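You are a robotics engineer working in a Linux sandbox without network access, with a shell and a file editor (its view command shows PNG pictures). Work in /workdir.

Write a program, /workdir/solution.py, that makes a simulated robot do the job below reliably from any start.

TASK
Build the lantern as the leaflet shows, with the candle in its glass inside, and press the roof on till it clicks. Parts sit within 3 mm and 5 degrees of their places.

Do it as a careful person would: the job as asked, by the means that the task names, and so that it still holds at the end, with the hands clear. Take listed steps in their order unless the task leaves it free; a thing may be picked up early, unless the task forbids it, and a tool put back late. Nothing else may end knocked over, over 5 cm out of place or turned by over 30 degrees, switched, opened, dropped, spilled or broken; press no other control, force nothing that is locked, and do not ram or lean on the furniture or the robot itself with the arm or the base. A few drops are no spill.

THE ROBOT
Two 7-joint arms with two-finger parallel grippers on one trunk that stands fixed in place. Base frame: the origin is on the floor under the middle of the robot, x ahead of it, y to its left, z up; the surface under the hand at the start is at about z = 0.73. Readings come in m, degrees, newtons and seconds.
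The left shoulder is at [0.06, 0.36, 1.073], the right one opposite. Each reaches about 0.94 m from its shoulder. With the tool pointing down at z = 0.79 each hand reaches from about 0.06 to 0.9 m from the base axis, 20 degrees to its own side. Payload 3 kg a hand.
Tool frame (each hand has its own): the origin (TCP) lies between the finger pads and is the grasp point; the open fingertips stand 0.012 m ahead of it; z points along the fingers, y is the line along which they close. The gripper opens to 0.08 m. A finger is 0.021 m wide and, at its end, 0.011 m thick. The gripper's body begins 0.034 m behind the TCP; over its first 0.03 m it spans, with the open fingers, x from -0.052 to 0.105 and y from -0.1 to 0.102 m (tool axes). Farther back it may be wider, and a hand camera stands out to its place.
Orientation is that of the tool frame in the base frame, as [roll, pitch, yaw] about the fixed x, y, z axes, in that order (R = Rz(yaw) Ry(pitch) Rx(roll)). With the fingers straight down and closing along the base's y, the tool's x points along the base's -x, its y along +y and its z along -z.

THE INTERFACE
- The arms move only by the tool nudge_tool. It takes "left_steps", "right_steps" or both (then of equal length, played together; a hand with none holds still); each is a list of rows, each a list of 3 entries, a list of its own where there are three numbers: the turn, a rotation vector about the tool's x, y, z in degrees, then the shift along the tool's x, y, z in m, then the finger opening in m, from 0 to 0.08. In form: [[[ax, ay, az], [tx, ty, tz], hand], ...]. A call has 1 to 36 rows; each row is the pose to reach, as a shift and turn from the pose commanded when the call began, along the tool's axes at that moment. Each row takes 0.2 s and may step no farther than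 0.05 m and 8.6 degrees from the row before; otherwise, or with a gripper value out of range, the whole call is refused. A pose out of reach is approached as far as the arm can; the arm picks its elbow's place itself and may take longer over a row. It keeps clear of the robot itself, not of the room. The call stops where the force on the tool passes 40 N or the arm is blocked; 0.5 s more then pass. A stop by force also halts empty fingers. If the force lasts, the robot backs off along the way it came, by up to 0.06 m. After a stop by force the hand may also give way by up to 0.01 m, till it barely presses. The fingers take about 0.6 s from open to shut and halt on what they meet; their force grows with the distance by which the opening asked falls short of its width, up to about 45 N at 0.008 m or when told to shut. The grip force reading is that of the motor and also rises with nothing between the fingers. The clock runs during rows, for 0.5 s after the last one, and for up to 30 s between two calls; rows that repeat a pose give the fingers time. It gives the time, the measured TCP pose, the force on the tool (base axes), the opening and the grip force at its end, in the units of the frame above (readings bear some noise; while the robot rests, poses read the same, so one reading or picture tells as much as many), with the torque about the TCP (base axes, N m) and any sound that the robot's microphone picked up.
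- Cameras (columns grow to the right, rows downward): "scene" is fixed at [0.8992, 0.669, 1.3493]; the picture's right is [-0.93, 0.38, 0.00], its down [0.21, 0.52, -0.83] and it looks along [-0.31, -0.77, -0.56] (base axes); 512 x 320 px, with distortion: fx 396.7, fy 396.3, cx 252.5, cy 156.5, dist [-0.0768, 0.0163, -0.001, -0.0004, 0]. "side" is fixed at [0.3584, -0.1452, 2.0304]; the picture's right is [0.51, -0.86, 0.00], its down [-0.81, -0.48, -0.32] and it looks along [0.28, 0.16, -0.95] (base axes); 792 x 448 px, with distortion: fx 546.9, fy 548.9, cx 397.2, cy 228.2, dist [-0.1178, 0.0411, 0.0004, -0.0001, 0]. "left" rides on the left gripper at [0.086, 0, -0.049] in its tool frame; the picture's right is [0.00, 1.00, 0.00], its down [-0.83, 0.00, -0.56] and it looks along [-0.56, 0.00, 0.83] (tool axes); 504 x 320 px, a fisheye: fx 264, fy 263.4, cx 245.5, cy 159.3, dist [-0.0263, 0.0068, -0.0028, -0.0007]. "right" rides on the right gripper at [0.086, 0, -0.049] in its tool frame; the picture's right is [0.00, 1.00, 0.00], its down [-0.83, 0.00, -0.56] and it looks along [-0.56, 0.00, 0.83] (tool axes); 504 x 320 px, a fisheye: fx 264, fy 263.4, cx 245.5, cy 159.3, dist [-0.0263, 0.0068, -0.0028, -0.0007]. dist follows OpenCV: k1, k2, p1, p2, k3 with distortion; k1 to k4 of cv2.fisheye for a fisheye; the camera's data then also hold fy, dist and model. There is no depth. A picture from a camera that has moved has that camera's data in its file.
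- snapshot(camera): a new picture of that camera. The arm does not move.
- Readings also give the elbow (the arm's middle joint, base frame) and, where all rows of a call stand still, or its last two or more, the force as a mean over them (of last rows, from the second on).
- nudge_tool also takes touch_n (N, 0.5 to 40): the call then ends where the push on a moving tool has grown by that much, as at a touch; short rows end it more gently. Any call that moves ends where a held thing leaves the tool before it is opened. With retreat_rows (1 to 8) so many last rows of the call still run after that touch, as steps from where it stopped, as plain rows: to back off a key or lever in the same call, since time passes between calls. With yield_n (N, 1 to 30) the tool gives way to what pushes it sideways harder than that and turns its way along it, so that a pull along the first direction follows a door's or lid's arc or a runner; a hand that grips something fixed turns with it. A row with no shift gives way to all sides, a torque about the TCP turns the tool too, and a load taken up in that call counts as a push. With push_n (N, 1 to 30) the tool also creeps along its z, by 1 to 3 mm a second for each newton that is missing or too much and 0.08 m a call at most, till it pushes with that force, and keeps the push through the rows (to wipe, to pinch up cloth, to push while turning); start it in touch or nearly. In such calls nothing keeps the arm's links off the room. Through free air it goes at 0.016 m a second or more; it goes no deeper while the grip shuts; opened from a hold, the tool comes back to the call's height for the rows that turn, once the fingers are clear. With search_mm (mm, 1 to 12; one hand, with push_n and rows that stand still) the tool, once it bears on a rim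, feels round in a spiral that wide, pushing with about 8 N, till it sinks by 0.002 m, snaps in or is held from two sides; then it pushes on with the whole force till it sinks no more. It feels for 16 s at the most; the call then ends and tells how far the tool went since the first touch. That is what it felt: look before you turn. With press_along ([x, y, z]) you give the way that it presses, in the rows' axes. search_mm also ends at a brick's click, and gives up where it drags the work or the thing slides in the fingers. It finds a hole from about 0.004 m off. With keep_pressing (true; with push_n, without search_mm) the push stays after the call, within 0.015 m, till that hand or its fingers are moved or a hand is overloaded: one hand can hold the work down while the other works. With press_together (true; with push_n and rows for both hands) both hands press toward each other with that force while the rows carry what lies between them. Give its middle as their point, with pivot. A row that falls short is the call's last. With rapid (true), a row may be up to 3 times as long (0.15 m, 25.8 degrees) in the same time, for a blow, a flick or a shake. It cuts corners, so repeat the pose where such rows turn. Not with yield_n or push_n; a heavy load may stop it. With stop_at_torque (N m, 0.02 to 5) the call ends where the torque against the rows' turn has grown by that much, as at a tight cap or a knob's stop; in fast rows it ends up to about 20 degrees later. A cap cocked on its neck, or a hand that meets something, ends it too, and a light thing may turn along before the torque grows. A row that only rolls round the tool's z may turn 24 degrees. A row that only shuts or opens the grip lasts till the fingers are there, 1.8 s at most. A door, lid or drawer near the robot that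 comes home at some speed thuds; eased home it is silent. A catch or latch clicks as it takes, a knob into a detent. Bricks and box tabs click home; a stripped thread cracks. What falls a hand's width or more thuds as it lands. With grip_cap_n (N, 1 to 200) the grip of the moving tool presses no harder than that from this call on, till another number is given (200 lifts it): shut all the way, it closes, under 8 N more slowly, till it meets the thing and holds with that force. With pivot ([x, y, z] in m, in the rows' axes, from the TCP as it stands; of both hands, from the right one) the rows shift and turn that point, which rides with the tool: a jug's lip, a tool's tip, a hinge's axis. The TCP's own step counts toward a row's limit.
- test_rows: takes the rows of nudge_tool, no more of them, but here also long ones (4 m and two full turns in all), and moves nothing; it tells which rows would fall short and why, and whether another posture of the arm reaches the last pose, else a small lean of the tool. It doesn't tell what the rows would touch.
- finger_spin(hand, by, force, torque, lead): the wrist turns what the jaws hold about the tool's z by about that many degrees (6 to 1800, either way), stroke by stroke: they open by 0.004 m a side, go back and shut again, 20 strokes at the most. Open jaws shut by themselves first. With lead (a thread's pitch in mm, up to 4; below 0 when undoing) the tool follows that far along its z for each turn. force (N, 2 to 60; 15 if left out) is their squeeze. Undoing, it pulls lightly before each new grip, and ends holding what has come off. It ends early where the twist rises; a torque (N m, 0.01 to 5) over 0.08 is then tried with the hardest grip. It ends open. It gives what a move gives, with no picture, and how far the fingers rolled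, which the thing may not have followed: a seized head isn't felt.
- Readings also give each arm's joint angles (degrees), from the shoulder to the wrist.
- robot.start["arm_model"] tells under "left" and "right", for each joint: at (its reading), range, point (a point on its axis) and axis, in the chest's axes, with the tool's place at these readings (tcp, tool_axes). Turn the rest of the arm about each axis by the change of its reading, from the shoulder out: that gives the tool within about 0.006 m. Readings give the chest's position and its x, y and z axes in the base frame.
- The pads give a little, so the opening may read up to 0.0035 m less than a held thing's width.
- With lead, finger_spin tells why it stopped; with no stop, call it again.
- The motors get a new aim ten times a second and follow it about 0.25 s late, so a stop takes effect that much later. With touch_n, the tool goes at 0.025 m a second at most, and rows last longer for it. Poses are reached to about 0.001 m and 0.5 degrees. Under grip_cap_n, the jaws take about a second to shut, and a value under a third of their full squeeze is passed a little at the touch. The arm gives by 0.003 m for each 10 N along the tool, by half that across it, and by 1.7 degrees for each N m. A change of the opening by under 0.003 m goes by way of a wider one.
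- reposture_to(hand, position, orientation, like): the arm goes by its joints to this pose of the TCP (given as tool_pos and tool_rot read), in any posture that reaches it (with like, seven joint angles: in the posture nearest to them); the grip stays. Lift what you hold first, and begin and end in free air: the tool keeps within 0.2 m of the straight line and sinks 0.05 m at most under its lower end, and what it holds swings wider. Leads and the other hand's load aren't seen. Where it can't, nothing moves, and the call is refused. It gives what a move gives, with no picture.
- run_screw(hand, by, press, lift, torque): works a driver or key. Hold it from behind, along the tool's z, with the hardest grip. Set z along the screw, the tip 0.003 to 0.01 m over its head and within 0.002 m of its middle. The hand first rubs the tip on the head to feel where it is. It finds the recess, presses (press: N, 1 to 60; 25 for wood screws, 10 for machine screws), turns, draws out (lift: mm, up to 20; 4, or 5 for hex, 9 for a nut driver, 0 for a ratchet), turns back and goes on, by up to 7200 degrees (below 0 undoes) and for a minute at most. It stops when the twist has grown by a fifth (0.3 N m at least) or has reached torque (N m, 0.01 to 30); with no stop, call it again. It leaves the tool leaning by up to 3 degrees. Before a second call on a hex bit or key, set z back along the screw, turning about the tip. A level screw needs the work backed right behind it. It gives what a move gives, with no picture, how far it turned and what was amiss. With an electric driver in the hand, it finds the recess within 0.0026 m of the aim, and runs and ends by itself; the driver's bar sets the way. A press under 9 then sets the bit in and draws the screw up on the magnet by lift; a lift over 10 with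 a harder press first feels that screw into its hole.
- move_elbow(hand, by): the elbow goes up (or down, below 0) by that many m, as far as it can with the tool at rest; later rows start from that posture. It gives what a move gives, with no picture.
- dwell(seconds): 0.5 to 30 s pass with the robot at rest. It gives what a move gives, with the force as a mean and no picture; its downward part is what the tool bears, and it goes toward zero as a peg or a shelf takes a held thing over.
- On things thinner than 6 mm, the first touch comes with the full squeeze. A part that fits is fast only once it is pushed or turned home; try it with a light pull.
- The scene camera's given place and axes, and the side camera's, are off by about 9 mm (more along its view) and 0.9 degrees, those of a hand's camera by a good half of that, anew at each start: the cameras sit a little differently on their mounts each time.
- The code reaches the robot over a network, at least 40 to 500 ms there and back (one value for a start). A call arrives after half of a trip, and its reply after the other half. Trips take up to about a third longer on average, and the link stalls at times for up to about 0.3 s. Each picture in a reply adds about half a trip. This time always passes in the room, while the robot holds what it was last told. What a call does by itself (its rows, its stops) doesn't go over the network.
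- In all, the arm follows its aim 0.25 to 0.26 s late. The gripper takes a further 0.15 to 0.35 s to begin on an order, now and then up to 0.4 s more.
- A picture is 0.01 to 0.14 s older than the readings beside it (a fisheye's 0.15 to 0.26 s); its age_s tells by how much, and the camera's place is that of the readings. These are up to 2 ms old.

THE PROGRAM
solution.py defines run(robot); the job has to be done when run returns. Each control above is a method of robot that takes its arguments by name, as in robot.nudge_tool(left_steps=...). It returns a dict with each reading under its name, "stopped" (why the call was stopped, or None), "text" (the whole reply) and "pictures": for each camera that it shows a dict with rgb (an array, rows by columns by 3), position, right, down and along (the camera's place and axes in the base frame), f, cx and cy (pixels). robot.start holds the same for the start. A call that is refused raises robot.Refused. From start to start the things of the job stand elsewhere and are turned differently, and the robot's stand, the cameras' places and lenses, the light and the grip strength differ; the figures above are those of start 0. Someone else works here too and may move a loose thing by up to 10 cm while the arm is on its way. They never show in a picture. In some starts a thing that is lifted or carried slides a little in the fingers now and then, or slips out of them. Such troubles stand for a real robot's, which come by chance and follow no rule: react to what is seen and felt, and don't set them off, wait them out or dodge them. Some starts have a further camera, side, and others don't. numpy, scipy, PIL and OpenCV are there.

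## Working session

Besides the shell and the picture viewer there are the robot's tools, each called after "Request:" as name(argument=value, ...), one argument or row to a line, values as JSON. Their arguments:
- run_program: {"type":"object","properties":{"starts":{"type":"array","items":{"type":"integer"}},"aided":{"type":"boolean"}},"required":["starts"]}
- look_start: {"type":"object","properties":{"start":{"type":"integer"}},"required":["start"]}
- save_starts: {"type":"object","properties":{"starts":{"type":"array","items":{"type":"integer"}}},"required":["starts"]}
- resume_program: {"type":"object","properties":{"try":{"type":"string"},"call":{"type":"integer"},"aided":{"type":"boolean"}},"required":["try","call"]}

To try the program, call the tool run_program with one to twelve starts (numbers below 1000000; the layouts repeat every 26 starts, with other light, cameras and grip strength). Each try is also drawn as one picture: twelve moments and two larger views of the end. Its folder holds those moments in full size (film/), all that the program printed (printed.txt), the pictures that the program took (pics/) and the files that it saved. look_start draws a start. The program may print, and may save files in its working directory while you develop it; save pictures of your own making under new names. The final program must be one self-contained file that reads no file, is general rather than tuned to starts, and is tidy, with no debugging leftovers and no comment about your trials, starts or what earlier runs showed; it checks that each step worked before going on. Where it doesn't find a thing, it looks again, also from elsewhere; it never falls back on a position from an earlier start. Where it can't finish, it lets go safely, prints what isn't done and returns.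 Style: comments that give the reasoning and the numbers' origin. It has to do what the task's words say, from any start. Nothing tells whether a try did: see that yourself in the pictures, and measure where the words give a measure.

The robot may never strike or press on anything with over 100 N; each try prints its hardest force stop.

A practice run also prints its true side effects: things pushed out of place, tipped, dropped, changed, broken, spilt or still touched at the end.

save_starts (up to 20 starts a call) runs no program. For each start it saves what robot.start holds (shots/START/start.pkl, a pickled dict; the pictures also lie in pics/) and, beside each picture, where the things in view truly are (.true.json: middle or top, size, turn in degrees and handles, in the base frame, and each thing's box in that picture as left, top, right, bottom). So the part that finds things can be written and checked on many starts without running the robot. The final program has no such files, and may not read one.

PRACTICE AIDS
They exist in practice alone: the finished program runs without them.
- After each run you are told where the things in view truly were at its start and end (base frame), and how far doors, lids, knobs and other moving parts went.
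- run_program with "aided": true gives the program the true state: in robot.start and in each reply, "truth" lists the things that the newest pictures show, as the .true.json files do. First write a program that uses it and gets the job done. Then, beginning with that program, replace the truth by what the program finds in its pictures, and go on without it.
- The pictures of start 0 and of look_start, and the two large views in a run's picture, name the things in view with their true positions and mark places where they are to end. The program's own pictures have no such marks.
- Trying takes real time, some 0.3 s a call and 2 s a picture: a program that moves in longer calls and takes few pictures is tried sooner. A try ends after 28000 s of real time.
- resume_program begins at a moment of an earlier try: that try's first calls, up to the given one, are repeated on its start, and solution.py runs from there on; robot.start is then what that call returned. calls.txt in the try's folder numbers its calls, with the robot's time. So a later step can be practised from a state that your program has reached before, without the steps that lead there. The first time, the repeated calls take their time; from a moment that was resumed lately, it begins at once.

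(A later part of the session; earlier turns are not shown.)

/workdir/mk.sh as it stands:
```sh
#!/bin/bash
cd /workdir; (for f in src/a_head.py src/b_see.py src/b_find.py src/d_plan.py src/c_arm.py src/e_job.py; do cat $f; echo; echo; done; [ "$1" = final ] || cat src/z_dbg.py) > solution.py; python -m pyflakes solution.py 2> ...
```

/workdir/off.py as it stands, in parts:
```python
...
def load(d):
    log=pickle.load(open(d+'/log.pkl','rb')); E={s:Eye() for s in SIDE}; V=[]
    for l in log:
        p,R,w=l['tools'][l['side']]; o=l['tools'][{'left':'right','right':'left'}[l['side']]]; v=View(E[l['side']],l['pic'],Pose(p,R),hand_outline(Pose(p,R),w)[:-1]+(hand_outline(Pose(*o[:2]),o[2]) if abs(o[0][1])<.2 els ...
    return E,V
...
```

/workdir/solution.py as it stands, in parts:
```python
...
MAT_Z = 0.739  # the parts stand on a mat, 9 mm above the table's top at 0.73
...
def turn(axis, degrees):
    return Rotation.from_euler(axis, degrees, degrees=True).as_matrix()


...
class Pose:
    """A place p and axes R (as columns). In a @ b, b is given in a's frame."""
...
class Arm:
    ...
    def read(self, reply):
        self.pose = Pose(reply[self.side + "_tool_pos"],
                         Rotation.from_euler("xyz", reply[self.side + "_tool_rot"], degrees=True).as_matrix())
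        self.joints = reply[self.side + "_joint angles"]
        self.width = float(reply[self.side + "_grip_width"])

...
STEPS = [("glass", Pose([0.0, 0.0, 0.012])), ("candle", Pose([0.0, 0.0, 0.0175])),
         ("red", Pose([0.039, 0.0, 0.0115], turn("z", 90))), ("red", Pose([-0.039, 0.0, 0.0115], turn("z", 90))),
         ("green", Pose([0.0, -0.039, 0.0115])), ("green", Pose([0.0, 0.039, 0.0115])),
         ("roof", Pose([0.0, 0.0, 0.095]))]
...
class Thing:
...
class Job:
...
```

```bash
cd /workdir && sed -n 1,300p src/e_job.py
```

```text
# ------------------------------------------------------------------------------------------------------- the job

# The leaflet's steps, each with the part's seat in the frame. The red panes go in the grooves nearest to and farthest
# from the robot, the green ones left and right, as its view from above shows.
STEPS = [("glass", Pose([0.0, 0.0, 0.012])), ("candle", Pose([0.0, 0.0, 0.0175])),
         ("red", Pose([0.039, 0.0, 0.0115], turn("z", 90))), ("red", Pose([-0.039, 0.0, 0.0115], turn("z", 90))),
         ("green", Pose([0.0, -0.039, 0.0115])), ("green", Pose([0.0, 0.039, 0.0115])),
         ("roof", Pose([0.0, 0.0, 0.095]))]
LABELS = {"frame": "frame", "glass": "glass", "candle": "candle", "red": "red pane", "green": "green pane", "roof": "roof"}
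# Camera places from which each spot on the table is seen from several sides. The table's right end stands against a
# wall, so the right hand stays farther in.
OVERVIEW = {"left": [(0.56, 0.42), (0.68, 0.29), (0.66, 0.05), (0.56, 0.12)],
            "right": [(0.56, -0.36), (0.68, -0.27), (0.66, -0.05), (0.56, -0.12)]}
# A search takes a fit as the part if over half of its outline shows. Where the part is expected anyway, and fingers or
# panes hide much of it, half of that will do: an outline with nothing behind it finds next to no edges.
SURE, LIKELY = 0.55, 0.28


class Thing:
    def __init__(self, name, pose):
        self.name, self.pose = name, pose

    def plumb(self):
        """The pose to grip by. A pane leans a little in the rack, and the fingers will set it straight."""
        if self.pose.tilt > 6:
            return self.pose
        grip = KINDS[self.name].grips[0].p
        return Pose(self.pose.apply(grip) - grip, turn("z", self.pose.yaw))

    def middle(self):
        return Pose(self.pose.apply(SKINS[self.name][:, 2].mean() * UP))


def aimed_at(point, distance, R):
    """The tool pose with axes R whose camera looks at point from that distance."""
    return Pose(point - R @ (MOUNT.p + distance * MOUNT.R[:, 2]), R)


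def overhang(points, *tools):
    """How far points in the tool frame reach below the TCP in any of these poses."""
    return -min((points @ tool.R[2]).min() for tool in tools)


def way_up(tool):
    """The steepest direction in which the pads slide along what is between them without pushing it."""
    y = tool.R[:, 1]
    return unit(UP - y * y[2])


class Job:
    def __init__(self, robot):
        self.arms = {side: Arm(robot, side) for side in SIDE}
        self.frame = None  # the frame's pose
        self.mat = self.rear = self.right = None  # the mat's cells, the x of its rear edge and the y of its right one
        self.calibrated = False
        self.shifted = np.zeros(3)  # how far the frame has been slid to make room
        self.built, self.loose, self.fixtures, self.blocked = [], [], [], []

    def lantern(self):
        return [Thing("frame", self.frame)] + [Thing(name, self.frame @ seat) for name, seat in self.built]

    def things(self, but=None):
        if self.frame is None:
            return []
        return self.lantern() + self.fixtures + [thing for thing in self.loose if thing is not but]

    def fit(self, thing, views, spread, axes=None, also=()):
        """Fits one thing, allowing for what the others (and those in also) hide of it."""
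        others = [other for other in self.things(thing) + list(also)
                  if other.name != "rack" and not other.name == thing.name == "frame"]
        bodies = [(colour, other.pose.apply(vertices)) for other in others for colour, vertices in SHAPES[other.name]]
        return fit(thing.name, thing.pose, views, bodies, spread, axes)

    def room(self, things):
        return Room(things, self.rear, self.right, self.blocked)

    def on_mat(self, points):
        cells = np.rint((points[:, :2] - [XS[0], YS[0]]) / CELL).astype(int)
        return self.mat[tuple(np.clip(cells, 0, np.array(self.mat.shape) - 1).T)].all()

    # Moving about

    def travel(self, arm, goal, hang=0.0, step=0.04, opening=None):
        """Goes up, across and down to goal, 2 cm above all things. hang is how far a load reaches below the TCP."""
        if arm.load is None and abs(arm.joints[2]) > 55:
            arm.go(arm.aim.at_height(max(arm.aim.p[2], 1.0)))
            arm.unwind()
        spheres = hand_spheres(0.08)
        for end in arm.aim, goal:
            hang = max(hang, (spheres[:, 3] - spheres[:, :3] @ end.R[2]).max(),
                       end.p[2] - wrist_housing(arm.side, end.p, end.R)[:, 2].min() + WRIST_RADIUS)
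        tops = [thing.pose.apply(SKINS[thing.name])[:, 2].max() for thing in self.things()]
        level = max(tops + [MAT_Z + POST_TOP]) + 0.02 + hang
        way = rows(arm.side, [arm.aim] + [pose.at_height(max(level, pose.p[2])) for pose in (arm.aim, goal)], step)
        for pose in way:  # a turning hand may pass out of reach between two good poses, so the way is bent inward there
            inward = 0.004 * unit((SHOULDER[arm.side] - pose.p) * [1, 1, 0])
            while (pose.p[2] > level - 0.001 and
                   reach_margin(arm.side, pose.p, pose.R) < 0.004 < reach_margin(arm.side, pose.p + 50 * inward, pose.R)):
                pose.p = pose.p + inward
        arm.follow(way + [goal], opening)

    def low_way(self, side, thing, held, start, goal):
        """The lowest, and then the shortest, way from start to goal on which a held thing stays over the mat and, like
        the hand, 8 mm from all others; None if there is none. It may turn at two points of a square round the frame,
        and so pass in between the posts, which leave the glass 10 mm on either side."""
        room, load = self.room(self.things(thing)), held.apply(SKINS[thing.name][::3])
        spheres = np.vstack([hand_spheres(KINDS[thing.name].width), np.pad(load, ((0, 0), (0, 1)))])
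        square = [self.frame.apply(p) for p in block((-0.08, 0.0, 0.125), (-0.125, 0.0, 0.125), (0.0,)) if p.any()]
        routes = [[]] + [[a] for a in square] + [[a, b] for a in square for b in square if 0 < np.linalg.norm(a - b) < 0.13]
        routes.sort(key=lambda route: np.linalg.norm(np.diff([start.p, *route, goal.p], axis=0)[:, :2], axis=1).sum())
        # The part's underside is just off the mat, at the glass's hover, or over the candle and the roof (0.062 high).
        levels = MAT_Z + np.array([0.025, 0.046, 0.077]) + overhang(load, start, goal)
        for level, route in itertools.product(np.unique(np.maximum(levels, max(start.p[2], goal.p[2]))), routes):
            way = [pose.at_height(level) for pose in [start] + [Pose(p, goal.R) for p in route] + [goal]]
            poses = rows(side, way, 0.01)
            p, R = np.array([pose.p for pose in poses]), np.array([pose.R for pose in poses])
            if self.on_mat(p) and reach_margin(side, p, R).min() > 0.004 and room.clearance(side, p, R, spheres).min() > 0.008:
                return [start, *way, goal]
        return None

    def park(self, arm):
        rest = Pose(PARK[arm.side], hand_axes(0))
        if np.linalg.norm(arm.aim.p - rest.p) > 0.01:
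            self.travel(arm, rest)
            if arm.load is None and abs(arm.joints[2]) > 18:  # here there is room to undo even a little winding
                arm.unwind()

    def other(self, arm):
        return self.arms[OTHER[arm.side]]

    def take(self, side):
        """The arm of that side, with the other one out of its way."""
        self.park(self.other(self.arms[side]))
        return self.arms[side]

    # Finding things

    def overview(self, attempt):
        """Eight pictures from 0.34 above the mat; each further attempt looks from somewhat different places."""
        views = []
        for side in SIDE:
            arm = self.take(side)
            for x, y in OVERVIEW[side]:
                camera = np.array([x - 0.02 * (attempt % 3), y + 0.03 * (attempt % 2), 1.08])
                self.travel(arm, aimed_at(camera, 0.0, hand_axes(-15 * (attempt % 3) * SIDE[side], -10)), opening=0.08)
                views.append(arm.look())
        return views

    def circle_round(self, side, point, yaws):
        """Pictures of point from several sides, from 0.22 away: as near as keeps the fingertips above the posts."""
        arm, views = self.take(side), []
        for yaw in np.array(yaws) * SIDE[side]:
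            for lean in (0, 10, -10, 20, -20):
                pose = aimed_at(point, 0.22, hand_axes(yaw, lean))
                if reach_margin(side, pose.p, pose.R) > 0.008 and pose.p[2] > MAT_Z + POST_TOP + 0.03:
                    self.travel(arm, pose)
                    views.append(arm.look())
                    break
        return views

    def close_ups(self, point):
        return self.circle_round("left" if point[1] > 0 else "right", point, (50, 0, -60, -120))

    def calibrate(self, views):
        """Fits the frame and both cameras' mounts at once. A mount's error turns with the hand and the frame does not,
        so pictures with the hand turned by up to 145 degrees tell the two apart."""
        for side in reversed(SIDE):
            views += self.circle_round(side, self.frame.p + 0.045 * UP, (45, 0, -50, -100))
        self.frame, quality = fit("frame", self.frame, views, [], (8, 8, 0.1, 0.01, 0.01, 5), eyes=list(self.arms.values()))
        if quality < 0.75:  # the bare, black frame should show nearly all of its outline
            for arm in self.arms.values():
                arm.mount = MOUNT
            raise Setback("the pictures of the frame do not agree")
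        self.calibrated = True

    def find_frame(self, views, volume):
        for start in candidates("frame", volume, XS[:, None] + 0 * YS < self.rear, upright("frame"), 4):
            if not self.calibrated:
                self.frame = start
                return self.calibrate(views)
            # Its four sides look alike, so the turn nearest to the last one seen keeps them apart.
            start.R = turn("z", self.frame.yaw + wrap(start.yaw - self.frame.yaw, 90))
            self.frame, last = start, self.frame
            self.frame, quality = self.fit(Thing("frame", start), views, (4, 4, 0.1, 0.01, 0.01, 4))
            if quality > SURE:
                return
            self.frame = last
        raise Setback("the frame is not to be seen")

    def unclaimed(self, name, frame_gap):
        """The cells in which to search: not on the leaflet, whose pictures look like parts, nor on a like part."""
        allowed = XS[:, None] + 0 * YS < self.rear + 0.02
        for other in self.things():
            gap = frame_gap if other.name == "frame" else 0.02 * (other.name == name)
            allowed &= np.hypot(XS[:, None] - other.pose.p[0], YS - other.pose.p[1]) >= gap
        return allowed

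    def is_plausible(self, thing):
        """Whether a fit can be a part that is still missing: not on the leaflet, in the table, or found already."""
        middle = thing.middle().p
        return (middle[0] < self.rear + 0.02 and thing.pose.apply(SKINS[thing.name])[:, 2].min() > MAT_Z - 0.012
                and all(other.name != thing.name or np.linalg.norm(other.middle().p - middle) > 0.008
                        for other in self.things()))

    def polish(self, thing, views):
        """Refines a rough find and gives its quality. What nearly stands on the mat is taken to stand on it."""
        thing.pose, quality = self.fit(thing, views, (3, 3, 3, 6, 6, 4), thing.middle())
        if thing.pose.tilt < 6 and abs(thing.pose.p[2] - MAT_Z) < 0.004:
            thing.pose = thing.plumb().at_height(MAT_Z)
            thing.pose, quality = self.fit(thing, views, (2, 2, 0.1, 2 if KINDS[thing.name] is PANE else 0.01, 0.01, 2))
        return quality * self.is_plausible(thing)

    def find_upright(self, name, views, volume):
        for start in candidates(name, volume, self.unclaimed(name, 0.07), upright(name), 8):
            thing = Thing(name, start)
            thing.pose, quality = self.fit(thing, views, (4, 4, 4, 6, 6, 6))
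            if quality > LIKELY and self.polish(thing, views) > SURE:
                self.loose.append(thing)
                return True
        return False

    def find_fallen(self, name, seats, views, volume):
        """Looks for a part that does not stand on the mat: it may be in or on its seat, or lie anywhere. The likeliest
        place is looked at closely, from four more sides."""
        starts = [self.frame @ seat.raised(dz) for seat in seats for dz in (0.0, 0.012)]
        starts += candidates(name, volume, self.unclaimed(name, 0.0), upright(name), 3)
        starts += candidates(name, volume, self.unclaimed(name, 0.0), fallen(name), 4, per_place=5)
        found = []
        for start in starts:
            thing = Thing(name, start)
            for spread in (6, 6, 8, 12, 12, 12), (4, 4, 4, 8, 8, 8):
                thing.pose, quality = self.fit(thing, views, spread, thing.middle())
            found.append((quality * self.is_plausible(thing), thing))
        found.sort(key=lambda option: -option[0])
        views = views + self.close_ups(found[0][1].middle().p)
        likely = [thing for _, thing in found[:3]]
        if name in ROUND:  # the outline is much the same end for end, so both ways round are tried
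            flip = Pose(2 * SKINS[name][:, 2].mean() * UP, turn("x", 180))
            likely += [Thing(name, thing.pose @ flip) for thing in likely]
        quality, thing = max(((self.polish(thing, views), thing) for thing in likely), key=lambda option: option[0])
        if quality > 0.75 * SURE:
            self.loose.append(thing)

    def survey(self, attempt):
        """Finds the mat, the frame, and every part that is still to go in."""
        self.loose = []
        views = self.overview(attempt)
        volume = colour_volume(views)
        self.mat = mat_cells(volume)
        self.rear, self.right = XS[self.mat.sum(1) > 30].max(), YS[self.mat.sum(0) > 30].min()
        self.find_frame(views, volume)
        volume = colour_volume(views)  # once more, with the cameras' true mounts
        to_do = STEPS[len(self.built):]
        unseen = [name for name, _ in to_do if not self.find_upright(name, views, volume)]
        panes = [thing.pose for thing in self.loose if KINDS[thing.name] is PANE]
        if len(panes) == 4 and not self.fixtures:  # the rack is fixed to the mat, and the four panes mark its middle
            middle = np.mean([pane.p for pane in panes], 0)
            self.fixtures = [Thing("rack", Pose(middle, turn("z", wrap(panes[0].yaw, 180))))]
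        for name in unseen:
            self.find_fallen(name, [seat for part, seat in to_do[:1] if part == name], views, volume)

    def check_frame(self, views, also=()):
        """The frame stands loose, so its place is taken anew from each close look."""
        pose, quality = self.fit(Thing("frame", self.frame), views, (3, 3, 0.1, 0.01, 0.01, 2), also=also)
        if quality < SURE:
            raise Setback("the frame is no longer where it was")
        self.frame = pose

    def look_both(self, arm):
        """The lantern's top as the working hand sees it, and as the free hand does from the side. That one comes as
        near as the robot lets it (0.11 between the hands), with 3 cm of reach to spare."""
        free, target = self.other(arm), self.frame.p + 0.11 * UP
        for distance, yaw in itertools.product((0.36, 0.4, 0.44, 0.5), (45, 58, 32)):
            pose, nearer = (aimed_at(target, d, hand_axes(-yaw * SIDE[free.side], 20)) for d in (distance, distance - 0.03))
            if hands_apart(pose, arm.aim) > 0.11 and free.can_reach(pose, nearer):
                self.travel(free, pose, opening=0.08)
                break
        views = [free.look(beside=arm)]
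        self.park(free)
        return views + [arm.look()]

    # Handling

    def check_hold(self, arm, name):
        """The pads give, and the roof's edge is half as thick as its knob; but a reading under a third of the width
        means that the part is gone, or hangs by no more than a wick."""
        if not KINDS[name].width / 3 < arm.width < KINDS[name].width + 0.004:
            raise Setback("the %s is not firmly in the fingers" % LABELS[name])

    def grip(self, arm, name, pick, away=UP):
        """Comes in from away and shuts the fingers at pick. Gives by how much they missed it, in the pads' plane."""
        above = Pose(0.026 * away) @ pick
        arm.go(Pose(STAND_OFF * away) @ pick, above, step=0.02, touch_n=8)
        arm.settle(above)
        if not arm.go(Pose(arm.aim.p + pick.p - above.p, arm.aim.R), step=0.006, rest=1, touch_n=6):
            arm.settle(pick)
        elif np.linalg.norm(arm.pose.p - pick.p) > 0.003:
            self.blocked.append(pick)
            raise Setback("the hand met something on its way to the " + LABELS[name])
        slack = arm.pose.local(pick.p) * [1, 0, 1]
```

```bash
cd /workdir && sed -n 300,600p src/e_job.py; cat src/z_dbg.py src/z_tip.py
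```

```text
        slack = arm.pose.local(pick.p) * [1, 0, 1]
        arm.go(opening=0.0, grip_cap_n=KINDS[name].squeeze, rest=3)
        self.check_hold(arm, name)
        return slack

    def fetch(self, thing, plan):
        """Looks once more from just above the part, as it may have been moved, then grips it and lifts it clear of
        the rack's height. Gives the arm and the part's pose in its tool frame."""
        arm, planned, kind = self.take(plan.side), thing.plumb(), KINDS[thing.name]
        away, aside, spread = way_up(plan.pick), 0.0, (3, 3, 0.1, 0.01, 0.01, 3)
        if planned.tilt > 6:
            away, spread = -plan.pick.R[:, 2], (2, 2, 0.5, 0.5, 0.5, 2)
        elif kind is PANE:  # from straight above, the camera would see only its edge
            aside, spread = 0.03 * plan.pick.R[:, 1], (0.3, 3, 0.1, 1, 0.01, 0.3)
        self.travel(arm, Pose(STAND_OFF * away + aside) @ plan.pick, opening=kind.opening)
        arm.raise_elbow()
        pose, quality = self.fit(thing, [arm.look()], spread, thing.middle() if planned.tilt > 6 else None)
        # Seen at a glancing angle a glossy face loses its colour, so here even less of the outline will do.
        if quality < LIKELY / 2 or np.linalg.norm(pose.p - thing.pose.p) > 0.004:
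            raise Setback("the %s is no longer where it was" % LABELS[thing.name])
        thing.pose = pose
        pick = thing.plumb() @ planned.inverse() @ plan.pick
        slack = self.grip(arm, thing.name, pick, away)
        self.loose.remove(thing)
        held = Pose(slack) @ plan.grip.inverse()
        arm.load = thing, held, pick
        arm.go(Pose(0.022 * way_up(arm.aim)) @ arm.aim, step=0.008)
        self.check_hold(arm, thing.name)
        return arm, held

    def carry(self, arm, goal):
        """Moves the load at half speed. The glass can break and the candle roll away, so these two are kept as low as
        the way allows. Over the top, 12 mm are added in case the part has slid down in the fingers."""
        thing, held, _ = arm.load
        way = self.low_way(arm.side, thing, held, arm.aim, goal) if thing.name in ROUND else None
        if way:
            arm.follow(rows(arm.side, way, 0.02))
        else:
            self.travel(arm, goal, overhang(held.apply(SKINS[thing.name]), arm.aim, goal) + 0.012, step=0.02)

    def release(self, arm):
        """Opens by only 6 mm a side, since room is short, and waits out the gripper's lag before it draws off."""
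        arm.load = None
        arm.go(opening=min(arm.width + 0.012, 0.08), rest=5)
        arm.go(Pose(STAND_OFF * way_up(arm.aim)) @ arm.aim, step=0.015)

    def set_down(self, arm, goal):
        """Lowers the part till it touches, 11 mm below goal at most, and lets go."""
        arm.go(arm.aim.raised(goal.p[2] - arm.pose.p[2] - 0.011), step=0.003, touch_n=3)
        self.release(arm)

    def set_aside(self, thing, plan):
        arm, _ = self.fetch(thing, plan)
        goal = plan.target @ plan.grip
        self.carry(arm, goal.raised(0.025))
        self.set_down(arm, goal)
        self.loose.append(Thing(thing.name, plan.target))
        if thing.pose.tilt > 45:  # what lay on its side may roll, or fall over again
            self.survey(0)

    # Making room

    def free_spots(self, thing, radius):
        """Places, 15 mm apart, where something of that radius stays 8 mm inside the mat and 14 mm from all else."""
        margin = cv2.distanceTransform(self.mat, cv2.DIST_L2, 5)[::5, ::5] * CELL
        spots = np.array([[XS[5 * i], YS[5 * j], MAT_Z] for i, j in np.argwhere(margin > radius + 0.008)]).reshape(-1, 3)
        return [Pose(spot) for spot in spots[self.room(self.things(thing)).distance(spots + 0.01 * UP) > radius + 0.014]]

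    def access(self, thing, others):
        return self.room(others).access(thing.name, thing.plumb())

    def clear_neighbour(self, thing, needed):
        """Moves a loose part a hand's half length away if that raises the access to thing above needed."""
        for other in self.loose:
            rest, radius = [t for t in self.things(thing) if t is not other], KINDS[other.name].radius
            if other is not thing and KINDS[other.name] is not PANE and self.access(thing, rest) > needed:
                gap = max(0.12, np.linalg.norm(other.pose.p - thing.pose.p) + 0.03)
                spots = [spot for spot in self.free_spots(other, radius) if np.linalg.norm(spot.p - thing.pose.p) > gap]
                room = self.room(self.things(other))
                plan = room.detour(other.name, other.plumb(), spots, lambda spot: min(room.access(other.name, spot), 12))
                if plan.score > -8:
                    self.set_aside(other, plan)
                    return True
        return False

    def plan_slide(self, shift):
        """A grip on a post to slide the frame by shift. It has to stay on the mat, 12 mm from other things, and
        within 45 mm of where it stood, as nothing may end 5 cm out of place."""
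        frame, grips = Pose(shift) @ self.frame, KINDS["frame"].grips
        corners = frame.apply(squared((KINDS["frame"].radius, 0.0)))
        if (np.linalg.norm(self.shifted + shift) > 0.045 or not self.on_mat(corners)
                or self.room(self.fixtures + self.loose).distance(frame.apply(SKINS["frame"])).min() < 0.012):
            return NO_PLAN
        room, plans = self.room(self.things()[1:]), []
        for post in squared((0.039, 0.0)):
            start = self.frame @ Pose(post)
            scores = np.minimum(room.rate("frame", start, grips), room.rate("frame", Pose(shift) @ start, grips))
            plans.append(pair("frame", grips, start, Pose(shift), scores, scores))
        return best_of(*plans)

    def shift_frame(self, thing, needed):
        """Slides the frame aside if that raises the access to thing above needed; each centimetre costs a point."""
        others, best = self.fixtures + [other for other in self.loose if other is not thing], NO_PLAN
        for shift in np.vstack([circle(radius, 0.0, 12) for radius in (0.015, 0.03, 0.042)]):
            gain = self.access(thing, [Thing(part.name, Pose(shift) @ part.pose) for part in self.lantern()] + others)
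            if gain > needed:
                plan = self.plan_slide(shift)
                best = best_of(best, plan._replace(score=gain - 100 * np.linalg.norm(shift) + 0.2 * plan.score))
        return self.slide_frame(best)

    def slide_frame(self, plan):
        if plan is NO_PLAN:
            return False
        arm = self.take(plan.side)
        self.travel(arm, plan.pick.raised(STAND_OFF), opening=KINDS["frame"].opening)
        self.grip(arm, "frame", plan.pick)
        arm.go(plan.target @ arm.aim, step=0.003, rest=1)
        self.release(arm)
        self.frame, self.shifted = plan.target @ self.frame, self.shifted + plan.target.p
        self.check_frame([arm.look()])
        return True

    # Building

    def line_up(self, arm, name, held, plan, aim):
        """Measures the held part and the frame in the same two pictures, so that what is left of the cameras' errors
        cancels: ring and grooves allow only 2 mm. Gives the part's pose in the tool frame, and the tool pose that puts
        it at aim (given in the frame's own axes)."""
        views = self.look_both(arm)
        self.check_hold(arm, name)
        # The pads fix the part along their closing line (the second axis); it can only slide and swing between them.
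        across = unit(np.cross(arm.pose.R[:, 1], UP))
        axes = Pose(arm.pose.p, np.column_stack([across, np.cross(UP, across), UP]))
        thing, roll = Thing(name, arm.pose @ held), 3 if name == "roof" else 0.3
        pose, quality = self.fit(thing, views, (0.5, 0.4, 5, 0.3, 3 if name == "roof" else 0.7, roll), axes)
        # A freer fit allows for a larger slip, and is believed only if it is clearly better. The glass gets none: held
        # by its rim it cannot slide far, and its clear foot, which hardly shows against the black plate, would mislead.
        if name != "glass":
            for spread in (3, 0.5, 8, 0.4, 6, roll), (1.5, 0.5, 2, 0.4, 2, roll):
                thing.pose, better = self.fit(thing, views, spread, axes)
            if better > quality + 0.06:
                pose, quality = thing.pose, better
        if quality < LIKELY:
            raise Setback("the %s is not seen in the fingers" % LABELS[name])
        self.check_frame(views, [Thing(name, pose)])
        held, target = arm.pose.inverse() @ pose, self.frame @ aim
        if name in ROUND:  # the posts set the hand's height and keep it level, so only the sideways miss is made up for
            goal = target @ plan.grip
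            return held, Pose(goal.p + (target.p - (goal @ held).p) * [1, 1, 0], goal.R)
        return held, target @ held.inverse()

    def insert(self, thing, plan, seat):
        """Takes a part to its seat. If it catches on the way in, it is lifted, measured again and tried anew, at last
        1.5 mm to either side. It is let go only once it is down, and the roof only once it has clicked."""
        name, kind = thing.name, KINDS[thing.name]
        aim = seat.raised(kind.drop)
        arm, held = self.fetch(thing, plan)
        arm.heard = False
        hover, entry = kind.hover - aim.p[2], kind.entry - aim.p[2]
        self.carry(arm, (self.frame @ aim @ plan.grip).raised(hover))
        for offset in (0.0, 0.0, 0.0015, -0.0015):
            held, goal = self.line_up(arm, name, held, plan, aim)
            goal = Pose(offset * (self.frame @ seat).R[:, 0]) @ goal
            # 5 N is well above the force reading's noise. Panes and roof are sent 4 mm too deep, to end on a touch.
            if not arm.go(goal.raised(entry), step=0.015, rest=1, touch_n=5):
                arm.settle(goal.raised(entry))
                arm.go(arm.aim.raised(-entry - (0.0 if kind.drop else 0.004)), step=0.004, rest=1, touch_n=5)
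            short = arm.pose.p[2] - goal.p[2]
            if name == "roof" and not arm.heard and short < 0.004:
                arm.go(arm.aim.raised(-0.012), step=0.002, touch_n=25)  # the arm gives 7.5 mm under this push
            # A part that stops within 12 mm of its depth has passed the rim or the posts' tops.
            if arm.heard if name == "roof" else short < 0.012:
                return self.release(arm)
            arm.go(arm.aim.at_height(goal.p[2] + hover), step=0.015)
        raise Setback("the %s does not go in" % LABELS[name])

    def seated(self, pose, name, seat):
        """Whether a part is within the task's 3 mm and 5 degrees of its seat."""
        offsets = [(self.frame @ seat).inverse() @ pose @ symmetry for symmetry in KINDS[name].symmetries]
        return any(np.linalg.norm(offset.apply(0.02 * UP) - 0.02 * UP) < 0.003 and offset.tilt < 5 for offset in offsets)

    def confirm(self, arm, name, seat):
        """Checks with both cameras that the part, now let go, sits where it should."""
        arm.go(arm.aim.at_height(max(arm.aim.p[2], MAT_Z + 0.16)))
        views = self.look_both(arm)
        self.check_frame(views, [Thing(name, self.frame @ seat)])
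        pose, quality = self.fit(Thing(name, self.frame @ seat), views, (1.5, 1.5, 3, 2, 2, 2))
        if quality < LIKELY or not self.seated(pose, name, seat):
            raise Setback("the %s does not seem to sit in its place" % LABELS[name])

    def best_detour(self, thing, seat):
        """The best plan to stand a part somewhere else on the mat, from where it can go straight in."""
        name, radius, room = thing.name, KINDS[thing.name].radius, self.room(self.things(thing))

        def onward(spot):
            return room.direct(name, spot, self.frame @ seat).score

        plan = room.detour(name, thing.plumb(), self.free_spots(thing, radius), onward)
        if name in ROUND and thing.pose.tilt > 45 and plan.score < 0:
            # Standing it up takes a slanting hand. With no room for that, it is first laid down in the open.
            lying, slanting = Pose([-0.03, 0.0, radius], turn("y", 90)), [grasp(0.037, lean) for lean in (-60, 60)]
            rests = [spot @ spin @ lying for spot in self.free_spots(thing, 0.05)[::7] for spin in spins(90)]
            plan = best_of(plan, room.detour(name, thing.pose, rests, lambda rest: room.rate(name, rest, slanting).max()))
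        if name == "roof" and thing.pose.tilt > 45 and plan.score < 0:
            # No hand turns far enough to set it down flat. So it is stood on one edge at 50 degrees, where its middle
            # is well over on the underside's side of that edge, and it tips onto its underside as the fingers open.
            hinge = Pose([-0.05, 0.0, 0.0], turn("y", -50)) @ Pose([0.05, 0.0, 0.0])
            rests = [spot @ spin @ hinge for spot in self.free_spots(thing, radius)[::7] for spin in spins(45)]
            plan = best_of(plan, room.detour(name, thing.pose, rests, lambda rest: onward(rest @ hinge.inverse())))
        return plan

    def add_part(self, name, seat):
        """One step of the leaflet, with as much rearranging beforehand as it takes."""
        if KINDS[name] is PANE and self.shifted.any():  # glass and candle are in, so the frame can go back
            self.slide_frame(self.plan_slide(-self.shifted))
        for _ in range(5):
            choice = [thing for thing in self.loose if thing.name == name]
            if not choice:
                raise Setback("the %s is not to be seen" % LABELS[name])
            for thing in choice:  # a second look may show that the last attempt did seat it
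                if self.seated(thing.pose, name, seat) and (name != "roof" or any(a.heard for a in self.arms.values())):
                    return self.loose.remove(thing)
            thing, direct = max(((thing, self.room(self.things(thing)).direct(name, thing.plumb(), self.frame @ seat))
                                 for thing in choice), key=lambda option: option[1].score)
            plan = direct
            if plan.score < 8 and KINDS[name] is not PANE:  # under about 5 mm of clearance; a pane cannot stand alone
                plan = best_of(direct, self.best_detour(thing, seat))
            # Other things are moved only if even the best plan all but grazes them, and moving them gains 3 points.
            needed = max(self.access(thing, self.things(thing)), 0) + 3
            if plan.score < -1 and needed < 7 and (self.clear_neighbour(thing, needed) or self.shift_frame(thing, needed)):
                continue
            if plan is NO_PLAN:
                raise Setback("no hand can get at the " + LABELS[name])
            try:
                if plan is direct:
                    self.insert(thing, plan, seat)
                    return self.confirm(self.arms[plan.side], name, seat)
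                self.set_aside(thing, plan)
            except OutOfReach:
                self.blocked.append(plan.pick if thing in self.loose else plan.target @ plan.grip)
                raise
        raise Setback("the %s could not be brought within reach" % LABELS[name])

    def let_go(self, take_back=True):
        """Empties the hands: a part is set down where it was taken from or, without take_back, where the hand is."""
        for arm in self.arms.values():
            if arm.load and arm.width > 0.001:  # with nothing between the pads, the opening reads less
                pick = arm.load[2]
                if take_back:
                    self.park(self.other(arm))
                    self.carry(arm, pick.raised(0.035))
                    arm.settle(pick.raised(0.035))
                self.set_down(arm, pick)
            elif arm.opening == 0.0:
                self.release(arm)

    def build(self):
        """Works through the leaflet, and gives up after eight setbacks in a row at one step."""
        setbacks, known = 0, False
        while len(self.built) < len(STEPS) and setbacks < 8:
            try:
                if not known:
                    self.let_go()
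                    self.survey(setbacks)
                    known = True
                self.add_part(*STEPS[len(self.built)])
                self.built.append(STEPS[len(self.built)])
                setbacks = 0
            except Setback as reason:
                print("Looking again:", reason)
                setbacks, known = setbacks + 1, False

    def stand_down(self):
        """Leaves both hands empty and clear of the table."""
        for take_back in (True, True, False, False):
            try:
                self.let_go(take_back)
                for arm in self.arms.values():
                    self.park(arm)
                return
            except Setback as reason:
                print("While standing down:", reason)


def run(robot):
    job = Job(robot)
    job.build()
    job.stand_down()
    missing = [LABELS[name] for name, _ in STEPS[len(job.built):]]
    print("Not in place: " + ", ".join(missing) if missing else "The lantern is built and its roof has clicked on.")


import pickle, time, traceback
np.set_printoptions(suppress=True, linewidth=200, precision=1)
_T = open('trace.txt', 'w'); _PICS = []; _SEEN = {}; _STATE = dict(truth=[], t=0, n=0, job=None)
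def _log(*a): print(*a, file=_T, flush=True)
def _fmt(t): return f"{t['name'].split()[-1]}{np.round(np.array(t['centre'])*1e3).astype(int).tolist()}y{t.get('yaw',0):.0f}t{t.get('tilt',0):.0f}".replace(' ', '')
def _new(r):
    if r.get('truth'): _STATE['truth'] = r['truth']
    new = [n for n in map(_fmt, r.get('truth', [])) if n not in _SEEN]
    for n in new: _SEEN[n] = 1
    return ' '.join(new)
def _ps(p): return f"{np.round(p.p*1e3, 1).tolist()}y{p.yaw:.1f}t{p.tilt:.1f}".replace(' ', '')
class _Spy:
    def __init__(s, robot): s.r = robot; s.start = robot.start; _log(_new(robot.start))
    def __getattr__(s, k): return getattr(s.r, k)
    def nudge_tool(s, **k):
        r = s.r.nudge_tool(**k); side = 'left' if 'left_steps' in k else 'right'; _STATE['t'] = r['t']; _STATE['n'] += 1
        extra = [l for l in r['text'].split('\n') if not l.startswith(('left_', 'right_', 'chest', 't:', 'stops so far')) and 'allow a turn' not in l]
        _log('     ', _STATE['n'], side[0], r['t'], np.array(r[side+'_tool_pos'])*1e3, 'F', r[side+'_contact_force'], 'w', r[side+'_grip_width'], r[side+'_grasp_force'], 'J', np.round(r[side+'_joint angles']).astype(int).tolist(), 'E', np.round(np.array(r[side+'_elbow'])*1e3).astype(int).tolist(), extra or '', _new(r))
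        for l in extra:
            if 'as was asked' not in l and 'snap' not in l and 'hardest press' not in l: print('  !', _STATE['n'], l[:110])
        return r
    def reposture_to(s, **k):
        r = s.r.reposture_to(**k); _STATE['n'] += 1; print('  unwind', _STATE['n'], k['hand'], np.round(k['like']), np.round(r[k['hand']+'_joint angles']), np.round(np.array(r[k['hand']+'_tool_pos'])*1e3)); return r
    def move_elbow(s, **k):
        r = s.r.move_elbow(**k); side = k['hand']; _STATE['n'] += 1
        _log('     ', _STATE['n'], side[0], r['t'], np.array(r[side+'_tool_pos'])*1e3, 'ELBOW', 'J', np.round(r[side+'_joint angles']).astype(int).tolist(), 'E', np.round(np.array(r[side+'_elbow'])*1e3).astype(int).tolist(), [l for l in r['text'].split('\n') if not l.startswith(('left_', 'right_', 'chest', 't:', 'stops so far'))]); return r
    def test_rows(s, **k):
        r = s.r.test_rows(**k); _STATE['n'] += 1; _log('    test', r['text'][:300].replace('\n', '|')); return r
    def snapshot(s, camera):
        r = s.r.snapshot(camera=camera); _STATE['n'] += 1; J = _STATE['job']
        _PICS.append(dict(tag=str(_STATE['n']), side=camera, pic=dict(r['pictures'][camera]), truth=r.get('truth'), tools={k: (b.pose.p.copy(), b.pose.R.copy(), b.width) for k, b in J.arms.items()}))
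        _log('    shot', len(_PICS)-1, camera, _new(r)); return r
_fit0 = fit
def fit(name, start, views, others, spread, axes=None, eyes=()):
    t = time.process_time(); pose, q = _fit0(name, start, views, others, spread, axes, eyes); err = ''
    n = 'pane' if name in ('red', 'green') else name; h = dict(glass=.02, candle=.0305, roof=.031, pane=.0445, frame=.051)[n]
    L = [np.array(t['centre']) for t in _STATE['truth'] if t['name'].endswith(n)]
    if L: err = 'err ' + str(min((pose.apply([0, 0, h])-c for c in L), key=np.linalg.norm)*1e3)
    _log('   fit', name, len(views), spread, _ps(start), '->', _ps(pose), f'q{q:.2f}', err, f'{time.process_time()-t:.1f}s'); return pose, q
def _wrap(name):
    f = getattr(Job, name)
    def g(self, *a, **k):
        d = [(x.name+_ps(x.pose) if isinstance(x, Thing) else f"{x.side} s{x.score:.1f} pick y{hand_yaw(x.pick.R):.0f} l{180-x.pick.tilt:.0f} put y{hand_yaw(x.target.R@x.grip.R):.0f} {_ps(x.target)}" if isinstance(x, Plan) and x.side else x if isinstance(x, (str, int)) else '') for x in a]
        _log('==', name, _STATE['t'], *d)
        if name in ('set_aside', 'slide_frame'): print('  >', _STATE['n'], name, *d)
        try: return f(self, *a, **k)
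        except Setback as e:
            if name in ('add_part', 'survey'): _log('SETBACK', e); print('  @', _STATE['n'], end=' ')
            raise
    setattr(Job, name, g)
for _n in ('survey', 'add_part', 'insert', 'set_aside', 'slide_frame', 'line_up', 'release', 'let_go', 'grip'): _wrap(_n)
_init0 = Job.__init__
def _init(self, robot): _STATE['job'] = self; _init0(self, robot)
Job.__init__ = _init
_run0 = run
def run(robot):
    try: _run0(_Spy(robot))
    except Exception: print(traceback.format_exc()[-700:])
    finally:
        J = _STATE['job']; pickle.dump(_PICS, open('log.pkl', 'wb'))
        pickle.dump(({s: a.mount.__dict__ for s, a in J.arms.items()}, (J.frame or Pose()).__dict__), open('cal.pkl', 'wb'))
        print('t', _STATE['t'], 'cpu', round(time.process_time()))
_carry2 = Job.carry
def _c2(self, arm, goal):
    name, held = arm.load[0].name, arm.load[1]
    if name in _TIP:
        _TIP.remove(name); rng = np.random.default_rng(int(arm.robot.start['pictures']['scene']['rgb'].sum()) + len(_TIP) + _SEED)
        room = self.room(self.things()); sp = hand_spheres(0.07); P = arm.aim.p
        for _ in range(3000):
            q = Pose([P[0] + rng.uniform(-.05, .05), P[1] + rng.uniform(-.05, .05), MAT_Z + _H[name]], hand_axes(rng.uniform(-180, 180), -_LEAN[name]))
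            c = q.apply(sp[:, :3]); pts = (q @ held).apply(SKINS[name]); ij = np.rint((pts.mean(0)[:2] - [XS[0], YS[0]]) / CELL).astype(int)
            if min(reach_margin(arm.side, q.p + h * UP, q.R) for h in (0, .12)) > 0.02 and (np.minimum(room.distance(c), c[:, 2] - MAT_Z) - sp[:, 3]).min() > 0.006 and room.distance(pts).min() > 0.015 and self.mat[ij[0] - 10, ij[1]]: break
        else: return _carry2(self, arm, goal)
        _carry2(self, arm, q)
        arm.go(opening=0.07, rest=3); arm.load = None
        arm.go(arm.aim.raised(0.08))
        raise Setback('tipped')
    return _carry2(self, arm, goal)
Job.carry = _c2
_H, _LEAN = dict(glass=0.05, candle=0.05, roof=0.1), dict(glass=72, candle=55, roof=70)
class _Stop(BaseException): pass
_add3 = Job.add_part
def _a3(self, name, seat):
    if len(self.built) == _UPTO: print('enough'); raise _Stop
    return _add3(self, name, seat)
Job.add_part = _a3
_run3 = run
def run(robot):
    try: _run3(robot)
    except _Stop: pass
```

```bash
cd /workdir && ./mk.sh && ls runs | tail -20 && ls runs/033_start66 && cat runs/033_start66/printed.txt | tail -30 && sed -n 385,410p runs/033_start66/calls.txt | cut -c1-160; python -c "
import pickle
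print(pickle.load(open('runs/033_start66/cal.pkl','rb')))"
```

```text
1419 solution.py
032_start24
032_start34
032_start35
032_start49
032_start53
032_start61
032_start75
032_start76
033_start56
033_start57
033_start60
033_start64
033_start65
033_start66
033_start67
033_start70
033_start71
033_start72
033_start73
033_start77
cal.pkl
calls.txt
film
film.png
log.pkl
pics
printed.txt
solution.py
trace.txt
  @ 261 Looking again: the green pane is no longer where it was
  ! 396 stopped in row 23 (right hand): the held thing left the tool; the commanded pose is now the measured one
  @ 396 Looking again: the part has slipped from the right hand
  > 444 slide_frame 
  @ 444 Looking again: no hand can get at the roof
  unwind 464 left [ -2.  -3.   0. 156.   0.  27.   2.] [  4.  -3.  -5. 156.  -1.  26.  -1.] [460. 370. 880.]
  @ 485 Looking again: the roof is no longer where it was
  > 533 slide_frame 
  @ 533 Looking again: no hand can get at the roof
  > 583 slide_frame 
  @ 583 Looking again: no hand can get at the roof
  > 633 slide_frame 
  @ 633 Looking again: no hand can get at the roof
  > 683 slide_frame 
  @ 683 Looking again: no hand can get at the roof
  unwind 703 left [ -2.  -3.   0. 156.   0.  27.   0.] [  9.  -3. -11. 156.  -1.  27.  -1.] [460. 370. 880.]
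  > 735 slide_frame 
  @ 735 Looking again: no hand can get at the roof
Not in place: roof
t 1241.9 cpu 551
385 552.8 s nudge_tool
386 553.7 s move_elbow
387 554.9 s nudge_tool
388 555.0 s snapshot
389 557.0 s nudge_tool
390 558.0 s nudge_tool
391 559.0 s nudge_tool
392 560.9 s nudge_tool
393 561.9 s nudge_tool
394 563.9 s nudge_tool
395 565.1 s nudge_tool
396 570.6 s nudge_tool
397 572.8 s nudge_tool
398 574.2 s nudge_tool
399 577.3 s nudge_tool
400 580.3 s nudge_tool
401 581.5 s nudge_tool
402 581.6 s snapshot
403 584.4 s nudge_tool
404 586.4 s nudge_tool
405 586.5 s snapshot
406 589.0 s nudge_tool
407 590.1 s nudge_tool
408 590.2 s snapshot
409 592.1 s nudge_tool
410 593.3 s nudge_tool
({'left': {'p': array([ 0.08495863,  0.00161129, -0.05530248]), 'R': array([[ 0.00650617, -0.82326063, -0.56762629],
       [ 0.99997734,  0.00633801,  0.00226943],
       [ 0.00172929, -0.56762819,  0.82328321]])}, 'right': {'p': array([ 0.09138963, -0.00162609, -0.04614014]), 'R': array([[ 1.18726032e-05, -8.25660834e-01, -5.64166808e-01],
       [ 9.99999138e-01,  7.50536507e-04, -1.07736931e-03],
       [ 1.31296943e-03, -5.64166309e-01,  8.25660131e-01]])}}, {'p': array([ 0.67995311, -0.06974012,  0.73899562]), 'R': array([[ 9.99999906e-01,  4.33555945e-04,  2.49241598e-06],
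       [-4.33555938e-04,  9.99999906e-01, -2.97201115e-06],
       [-2.49370428e-06,  2.97093027e-06,  1.00000000e+00]])})
```

```bash
cd /workdir && grep -n -A22 "^      39[0-9] " runs/033_start66/trace.txt | cut -c1-260 | head -90
```

```text
505:      390 r 558.0 [ 802.3 -343.5  818.7] F [0.6, 0.2, 0.8] w 0.0402 0.1 J [1, 53, 0, 76, 0, 52, -2] E [362, -350, 1199]  
506:      391 r 559.0 [ 802.  -344.   817.4] F [-0.2, -0.3, 0.2] w 0.0402 0.0 J [1, 53, 0, 75, 0, 52, -2] E [361, -352, 1197]  
507:      392 r 560.9 [ 801.9 -344.   790.9] F [0.4, 0.2, 0.3] w 0.0402 0.1 J [1, 56, 0, 74, 0, 50, -2] E [366, -355, 1183]  
508:      393 r 561.9 [ 801.9 -344.1  792. ] F [0.8, -0.2, -0.5] w 0.0402 0.1 J [1, 56, 0, 75, 0, 50, -2] E [364, -354, 1184]  
509:      394 r 563.9 [ 801.8 -344.1  792. ] F [0.1, 0.3, 0.1] w 0.0203 43.2 J [1, 56, 0, 75, 0, 50, -2] E [364, -354, 1184]  
510:      395 r 565.1 [ 801.8 -344.6  814.1] F [0.1, -0.7, -2.0] w 0.0203 43.2 J [1, 53, 0, 76, 0, 51, -2] E [359, -352, 1198]  roof[802,-344,792]y-147t0
511:      396 r 570.6 [676.6 -70.8 926.6] F [0.4, -0.3, -0.4] w 0.0 33.5 J [26, 32, -1, 96, 1, 52, 54] E [270, -257, 1300] ['stopped in row 23 (right hand): the held thing left the tool; the commanded pose is now the measured one'] roof[730,-178,764]y-176t130
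512-SETBACK the part has slipped from the right hand
513-== let_go 570.6
514-== release 570.6 
515:      397 r 572.8 [676.6 -70.9 926.6] F [0.7, 0.3, -0.2] w 0.0119 0.1 J [26, 32, -1, 96, 1, 52, 54] E [270, -257, 1300]  
516:      398 r 574.2 [676.2 -71.1 977.2] F [-0.2, -0.4, 0.0] w 0.0119 0.1 J [26, 28, -2, 94, 1, 58, 55] E [258, -263, 1314]  
517-== survey 574.2 1
518:      399 r 577.3 [ 459.1 -370.6  879.8] F [0.5, 0.9, -0.7] w 0.0119 0.1 J [8, -3, -10, 156, -1, 27, -1] E [127, -361, 1395]  
519-      400 l 580.3 [ 616.   428.7 1019.2] F [-0.7, 0.9, 0.8] w 0.0799 0.0 J [8, 10, -15, 112, -2, 67, -21] E [200, 363, 1370]  
520-      401 l 581.5 [ 615.9  428.5 1019.2] F [-0.6, 0.4, 0.2] w 0.0799 0.0 J [8, 10, -15, 112, -2, 67, -21] E [200, 363, 1370]  
521-    shot 56 left 
522-      403 l 584.4 [ 736.   299.2 1018.3] F [-0.4, 0.5, -0.1] w 0.0799 0.0 J [12, 33, -9, 78, 3, 79, -12] E [298, 322, 1295]  
523-      404 l 586.4 [ 736.7  297.7 1018.4] F [-0.6, -0.7, 1.0] w 0.0799 0.1 J [12, 33, -9, 78, 3, 79, -11] E [296, 321, 1297]  
524-    shot 57 left 
525-      406 l 589.0 [ 713.7   58.2 1016. ] F [0.0, -0.5, -0.8] w 0.0799 0.1 J [26, 43, -3, 60, 3, 86, 8] E [313, 241, 1245]  
526-      407 l 590.1 [ 713.7   58.2 1015.9] F [0.0, 0.1, 0.7] w 0.0799 0.1 J [26, 43, -3, 60, 3, 86, 8] E [313, 241, 1245]  
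527-    shot 58 left 
528-      409 l 592.1 [ 613.8  129.3 1017. ] F [0.1, 0.0, -0.3] w 0.0799 0.2 J [26, 17, -4, 102, 2, 71, 6] E [218, 289, 1349]  
529-      410 l 593.3 [ 614.   129.  1016.7] F [-0.2, -0.1, -1.0] w 0.0799 0.1 J [26, 18, -4, 102, 2, 71, 6] E [219, 290, 1347]  
530-    shot 59 left 
531-      412 l 596.1 [461.9 370.4 882.5] F [-0.5, -0.4, 0.0] w 0.0799 0.2 J [13, -3, -14, 156, -3, 27, 0] E [126, 366, 1391]  
532-      413 r 599.1 [ 613.3 -310.6 1016.9] F [0.1, 0.5, -1.3] w 0.0799 0.1 J [12, 10, -6, 112, -1, 68, -9] E [196, -340, 1371]  
533-      414 r 600.3 [ 613.2 -310.9 1016.9] F [0.4, 0.0, 0.0] w 0.0799 0.0 J [12, 10, -6, 112, -1, 68, -9] E [196, -340, 1371]  
534-    shot 60 right 
535-      416 r 602.4 [ 733.9 -220.5 1016.4] F [0.6, 0.0, 0.4] w 0.0799 0.2 J [14, 35, -3, 75, 1, 81, -4] E [301, -304, 1285]  
536-      417 r 603.6 [ 733.8 -220.7 1016.5] F [-0.4, 0.5, 0.1] w 0.0799 0.0 J [14, 35, -3, 75, 1, 80, -4] E [299, -305, 1284]  
537-    shot 61 right 
538-      419 r 606.1 [ 714.    -0.3 1015.5] F [-0.1, -0.5, 0.0] w 0.0799 0.1 J [28, 54, 1, 42, 1, 94, 14] E [332, -216, 1192]  
539-      420 r 607.3 [ 714.2   -1.  1015.9] F [0.5, -0.5, -0.8] w 0.0799 0.1 J [28, 54, 1, 42, 1, 94, 14] E [329, -218, 1189]  
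540-    shot 62 right 
```

```bash
cd /workdir && cat > src/z_res.py <<'EOF'
_init5 = Job.__init__
def _i5(self, robot):
    _init5(self, robot)
    cal, fr = _CAL
    for s, a in self.arms.items(): a.mount = Pose(cal[s]['p'], np.array(cal[s]['R']))
    self.frame = Pose(fr['p'], np.array(fr['R'])); self.calibrated = True; self.built = STEPS[:_BUILT]
    self.fixtures = _FIX
Job.__init__ = _i5
EOF
cat > mkres.py <<'EOF'
import sys, pickle, re, subprocess, numpy as np
run, built = sys.argv[1], int(sys.argv[2])
subprocess.run(['./mk.sh'])
cal, fr = pickle.load(open(f'runs/{run}/cal.pkl','rb'))
cal = {s:{k:np.array(v).tolist() for k,v in d.items()} for s,d in cal.items()}; fr = {k:np.array(v).tolist() for k,v in fr.items()}
tr = open(f'runs/{run}/trace.txt').read()
P = {}
for m in re.finditer(r'pane\[(-?\d+),(-?\d+),(\d+)\]y(-?\d+)', tr):
    P.setdefault((int(m[1])//6, int(m[2])//6), (int(m[1]), int(m[2]), int(m[4])))
    if len(P) == 4: break
P = np.array(list(P.values()), float); print(P)
fix = f"[Thing('rack', Pose([{P[:,0].mean()/1e3}, {P[:,1].mean()/1e3}, MAT_Z], turn('z', {(P[0,2]+90)%180-90})))]"
open('solution.py','a').write(open('src/z_res.py').read() + f"\n_CAL = {(cal, fr)!r}\n_BUILT = {built}\n_FIX = {fix}\n")
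EOF
python mkres.py 033_start66 6; head -3 runs/033_start66/trace.txt | cut -c1-400; grep -m12 "fit red\|fit green" runs/033_start66/trace.txt | cut -c1-200
```

```text
1419 solution.py
[[715. 217.   0.]
 [715. 117.   0.]
 [715. 167.   0.]
 [715.  67.   0.]]
glass[613,-382,759]y53t0 candle[841,-229,770]y109t0 pane[715,217,783]y0t2 pane[715,117,783]y0t2 pane[715,167,783]y0t2 pane[715,67,783]y0t2 roof[802,-344,770]y-147t0 frame[680,-70,790]y-90t0 board[735,-70,743]y-90t0
== let_go 0
== survey 0 0
   fit red 16 (4, 4, 4, 6, 6, 6) [712.0,217.0,739.0]y0.0t0.0 -> [715.4,215.8,739.2]y0.8t1.5 q0.68 err [ 0.2 -0.1  0.7] 0.6s
   fit red 16 (3, 3, 3, 6, 6, 4) [715.4,215.8,739.2]y0.8t1.5 -> [715.6,215.5,739.2]y0.7t1.7 q0.68 err [ 0.3 -0.2  0.6] 0.7s
   fit red 16 (2, 2, 0.1, 2, 0.01, 2) [715.1,217.6,739.0]y0.7t0.0 -> [715.3,216.9,739.0]y1.0t0.7 q0.66 err [0.3 0.5 0.5] 0.6s
   fit red 16 (4, 4, 4, 6, 6, 6) [715.0,169.0,739.0]y0.0t0.0 -> [716.3,167.0,738.3]y0.6t1.1 q0.63 err [ 0.6  0.5 -0.2] 0.6s
   fit red 16 (3, 3, 3, 6, 6, 4) [716.3,167.0,738.3]y0.6t1.1 -> [716.3,166.6,738.3]y0.6t1.3 q0.63 err [ 0.6  0.3 -0.2] 0.5s
   fit red 16 (2, 2, 0.1, 2, 0.01, 2) [715.1,167.7,739.0]y0.6t0.0 -> [715.4,166.8,739.0]y0.6t1.0 q0.62 err [0.4 0.5 0.5] 0.6s
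   fit green 16 (4, 4, 4, 6, 6, 6) [715.0,118.0,739.0]y0.0t0.0 -> [716.7,116.9,738.3]y1.2t1.5 q0.70 err [ 0.5  0.1 -0.2] 0.8s
   fit green 16 (3, 3, 3, 6, 6, 4) [716.7,116.9,738.3]y1.2t1.5 -> [716.7,116.8,738.3]y1.1t1.5 q0.70 err [ 0.6  0.1 -0.3] 0.9s
   fit green 16 (2, 2, 0.1, 2, 0.01, 2) [714.9,117.2,739.0]y1.1t0.0 -> [714.9,116.0,739.0]y1.8t0.7 q0.66 err [-0.1 -0.5  0.5] 0.8s
   fit green 16 (4, 4, 4, 6, 6, 6) [715.0,70.0,739.0]y0.0t0.0 -> [715.4,65.4,738.6]y0.5t1.9 q0.85 err [ 0.4 -0.1  0.1] 0.8s
   fit green 16 (3, 3, 3, 6, 6, 4) [715.4,65.4,738.6]y0.5t1.9 -> [715.3,65.2,738.6]y0.5t2.0 q0.85 err [ 0.4 -0.2  0. ] 0.7s
   fit green 16 (2, 2, 0.1, 2, 0.01, 2) [715.4,67.8,739.0]y0.5t0.0 -> [715.5,65.7,739.0]y0.5t1.6 q0.82 err [0.5 0.  0.5] 0.8s
```

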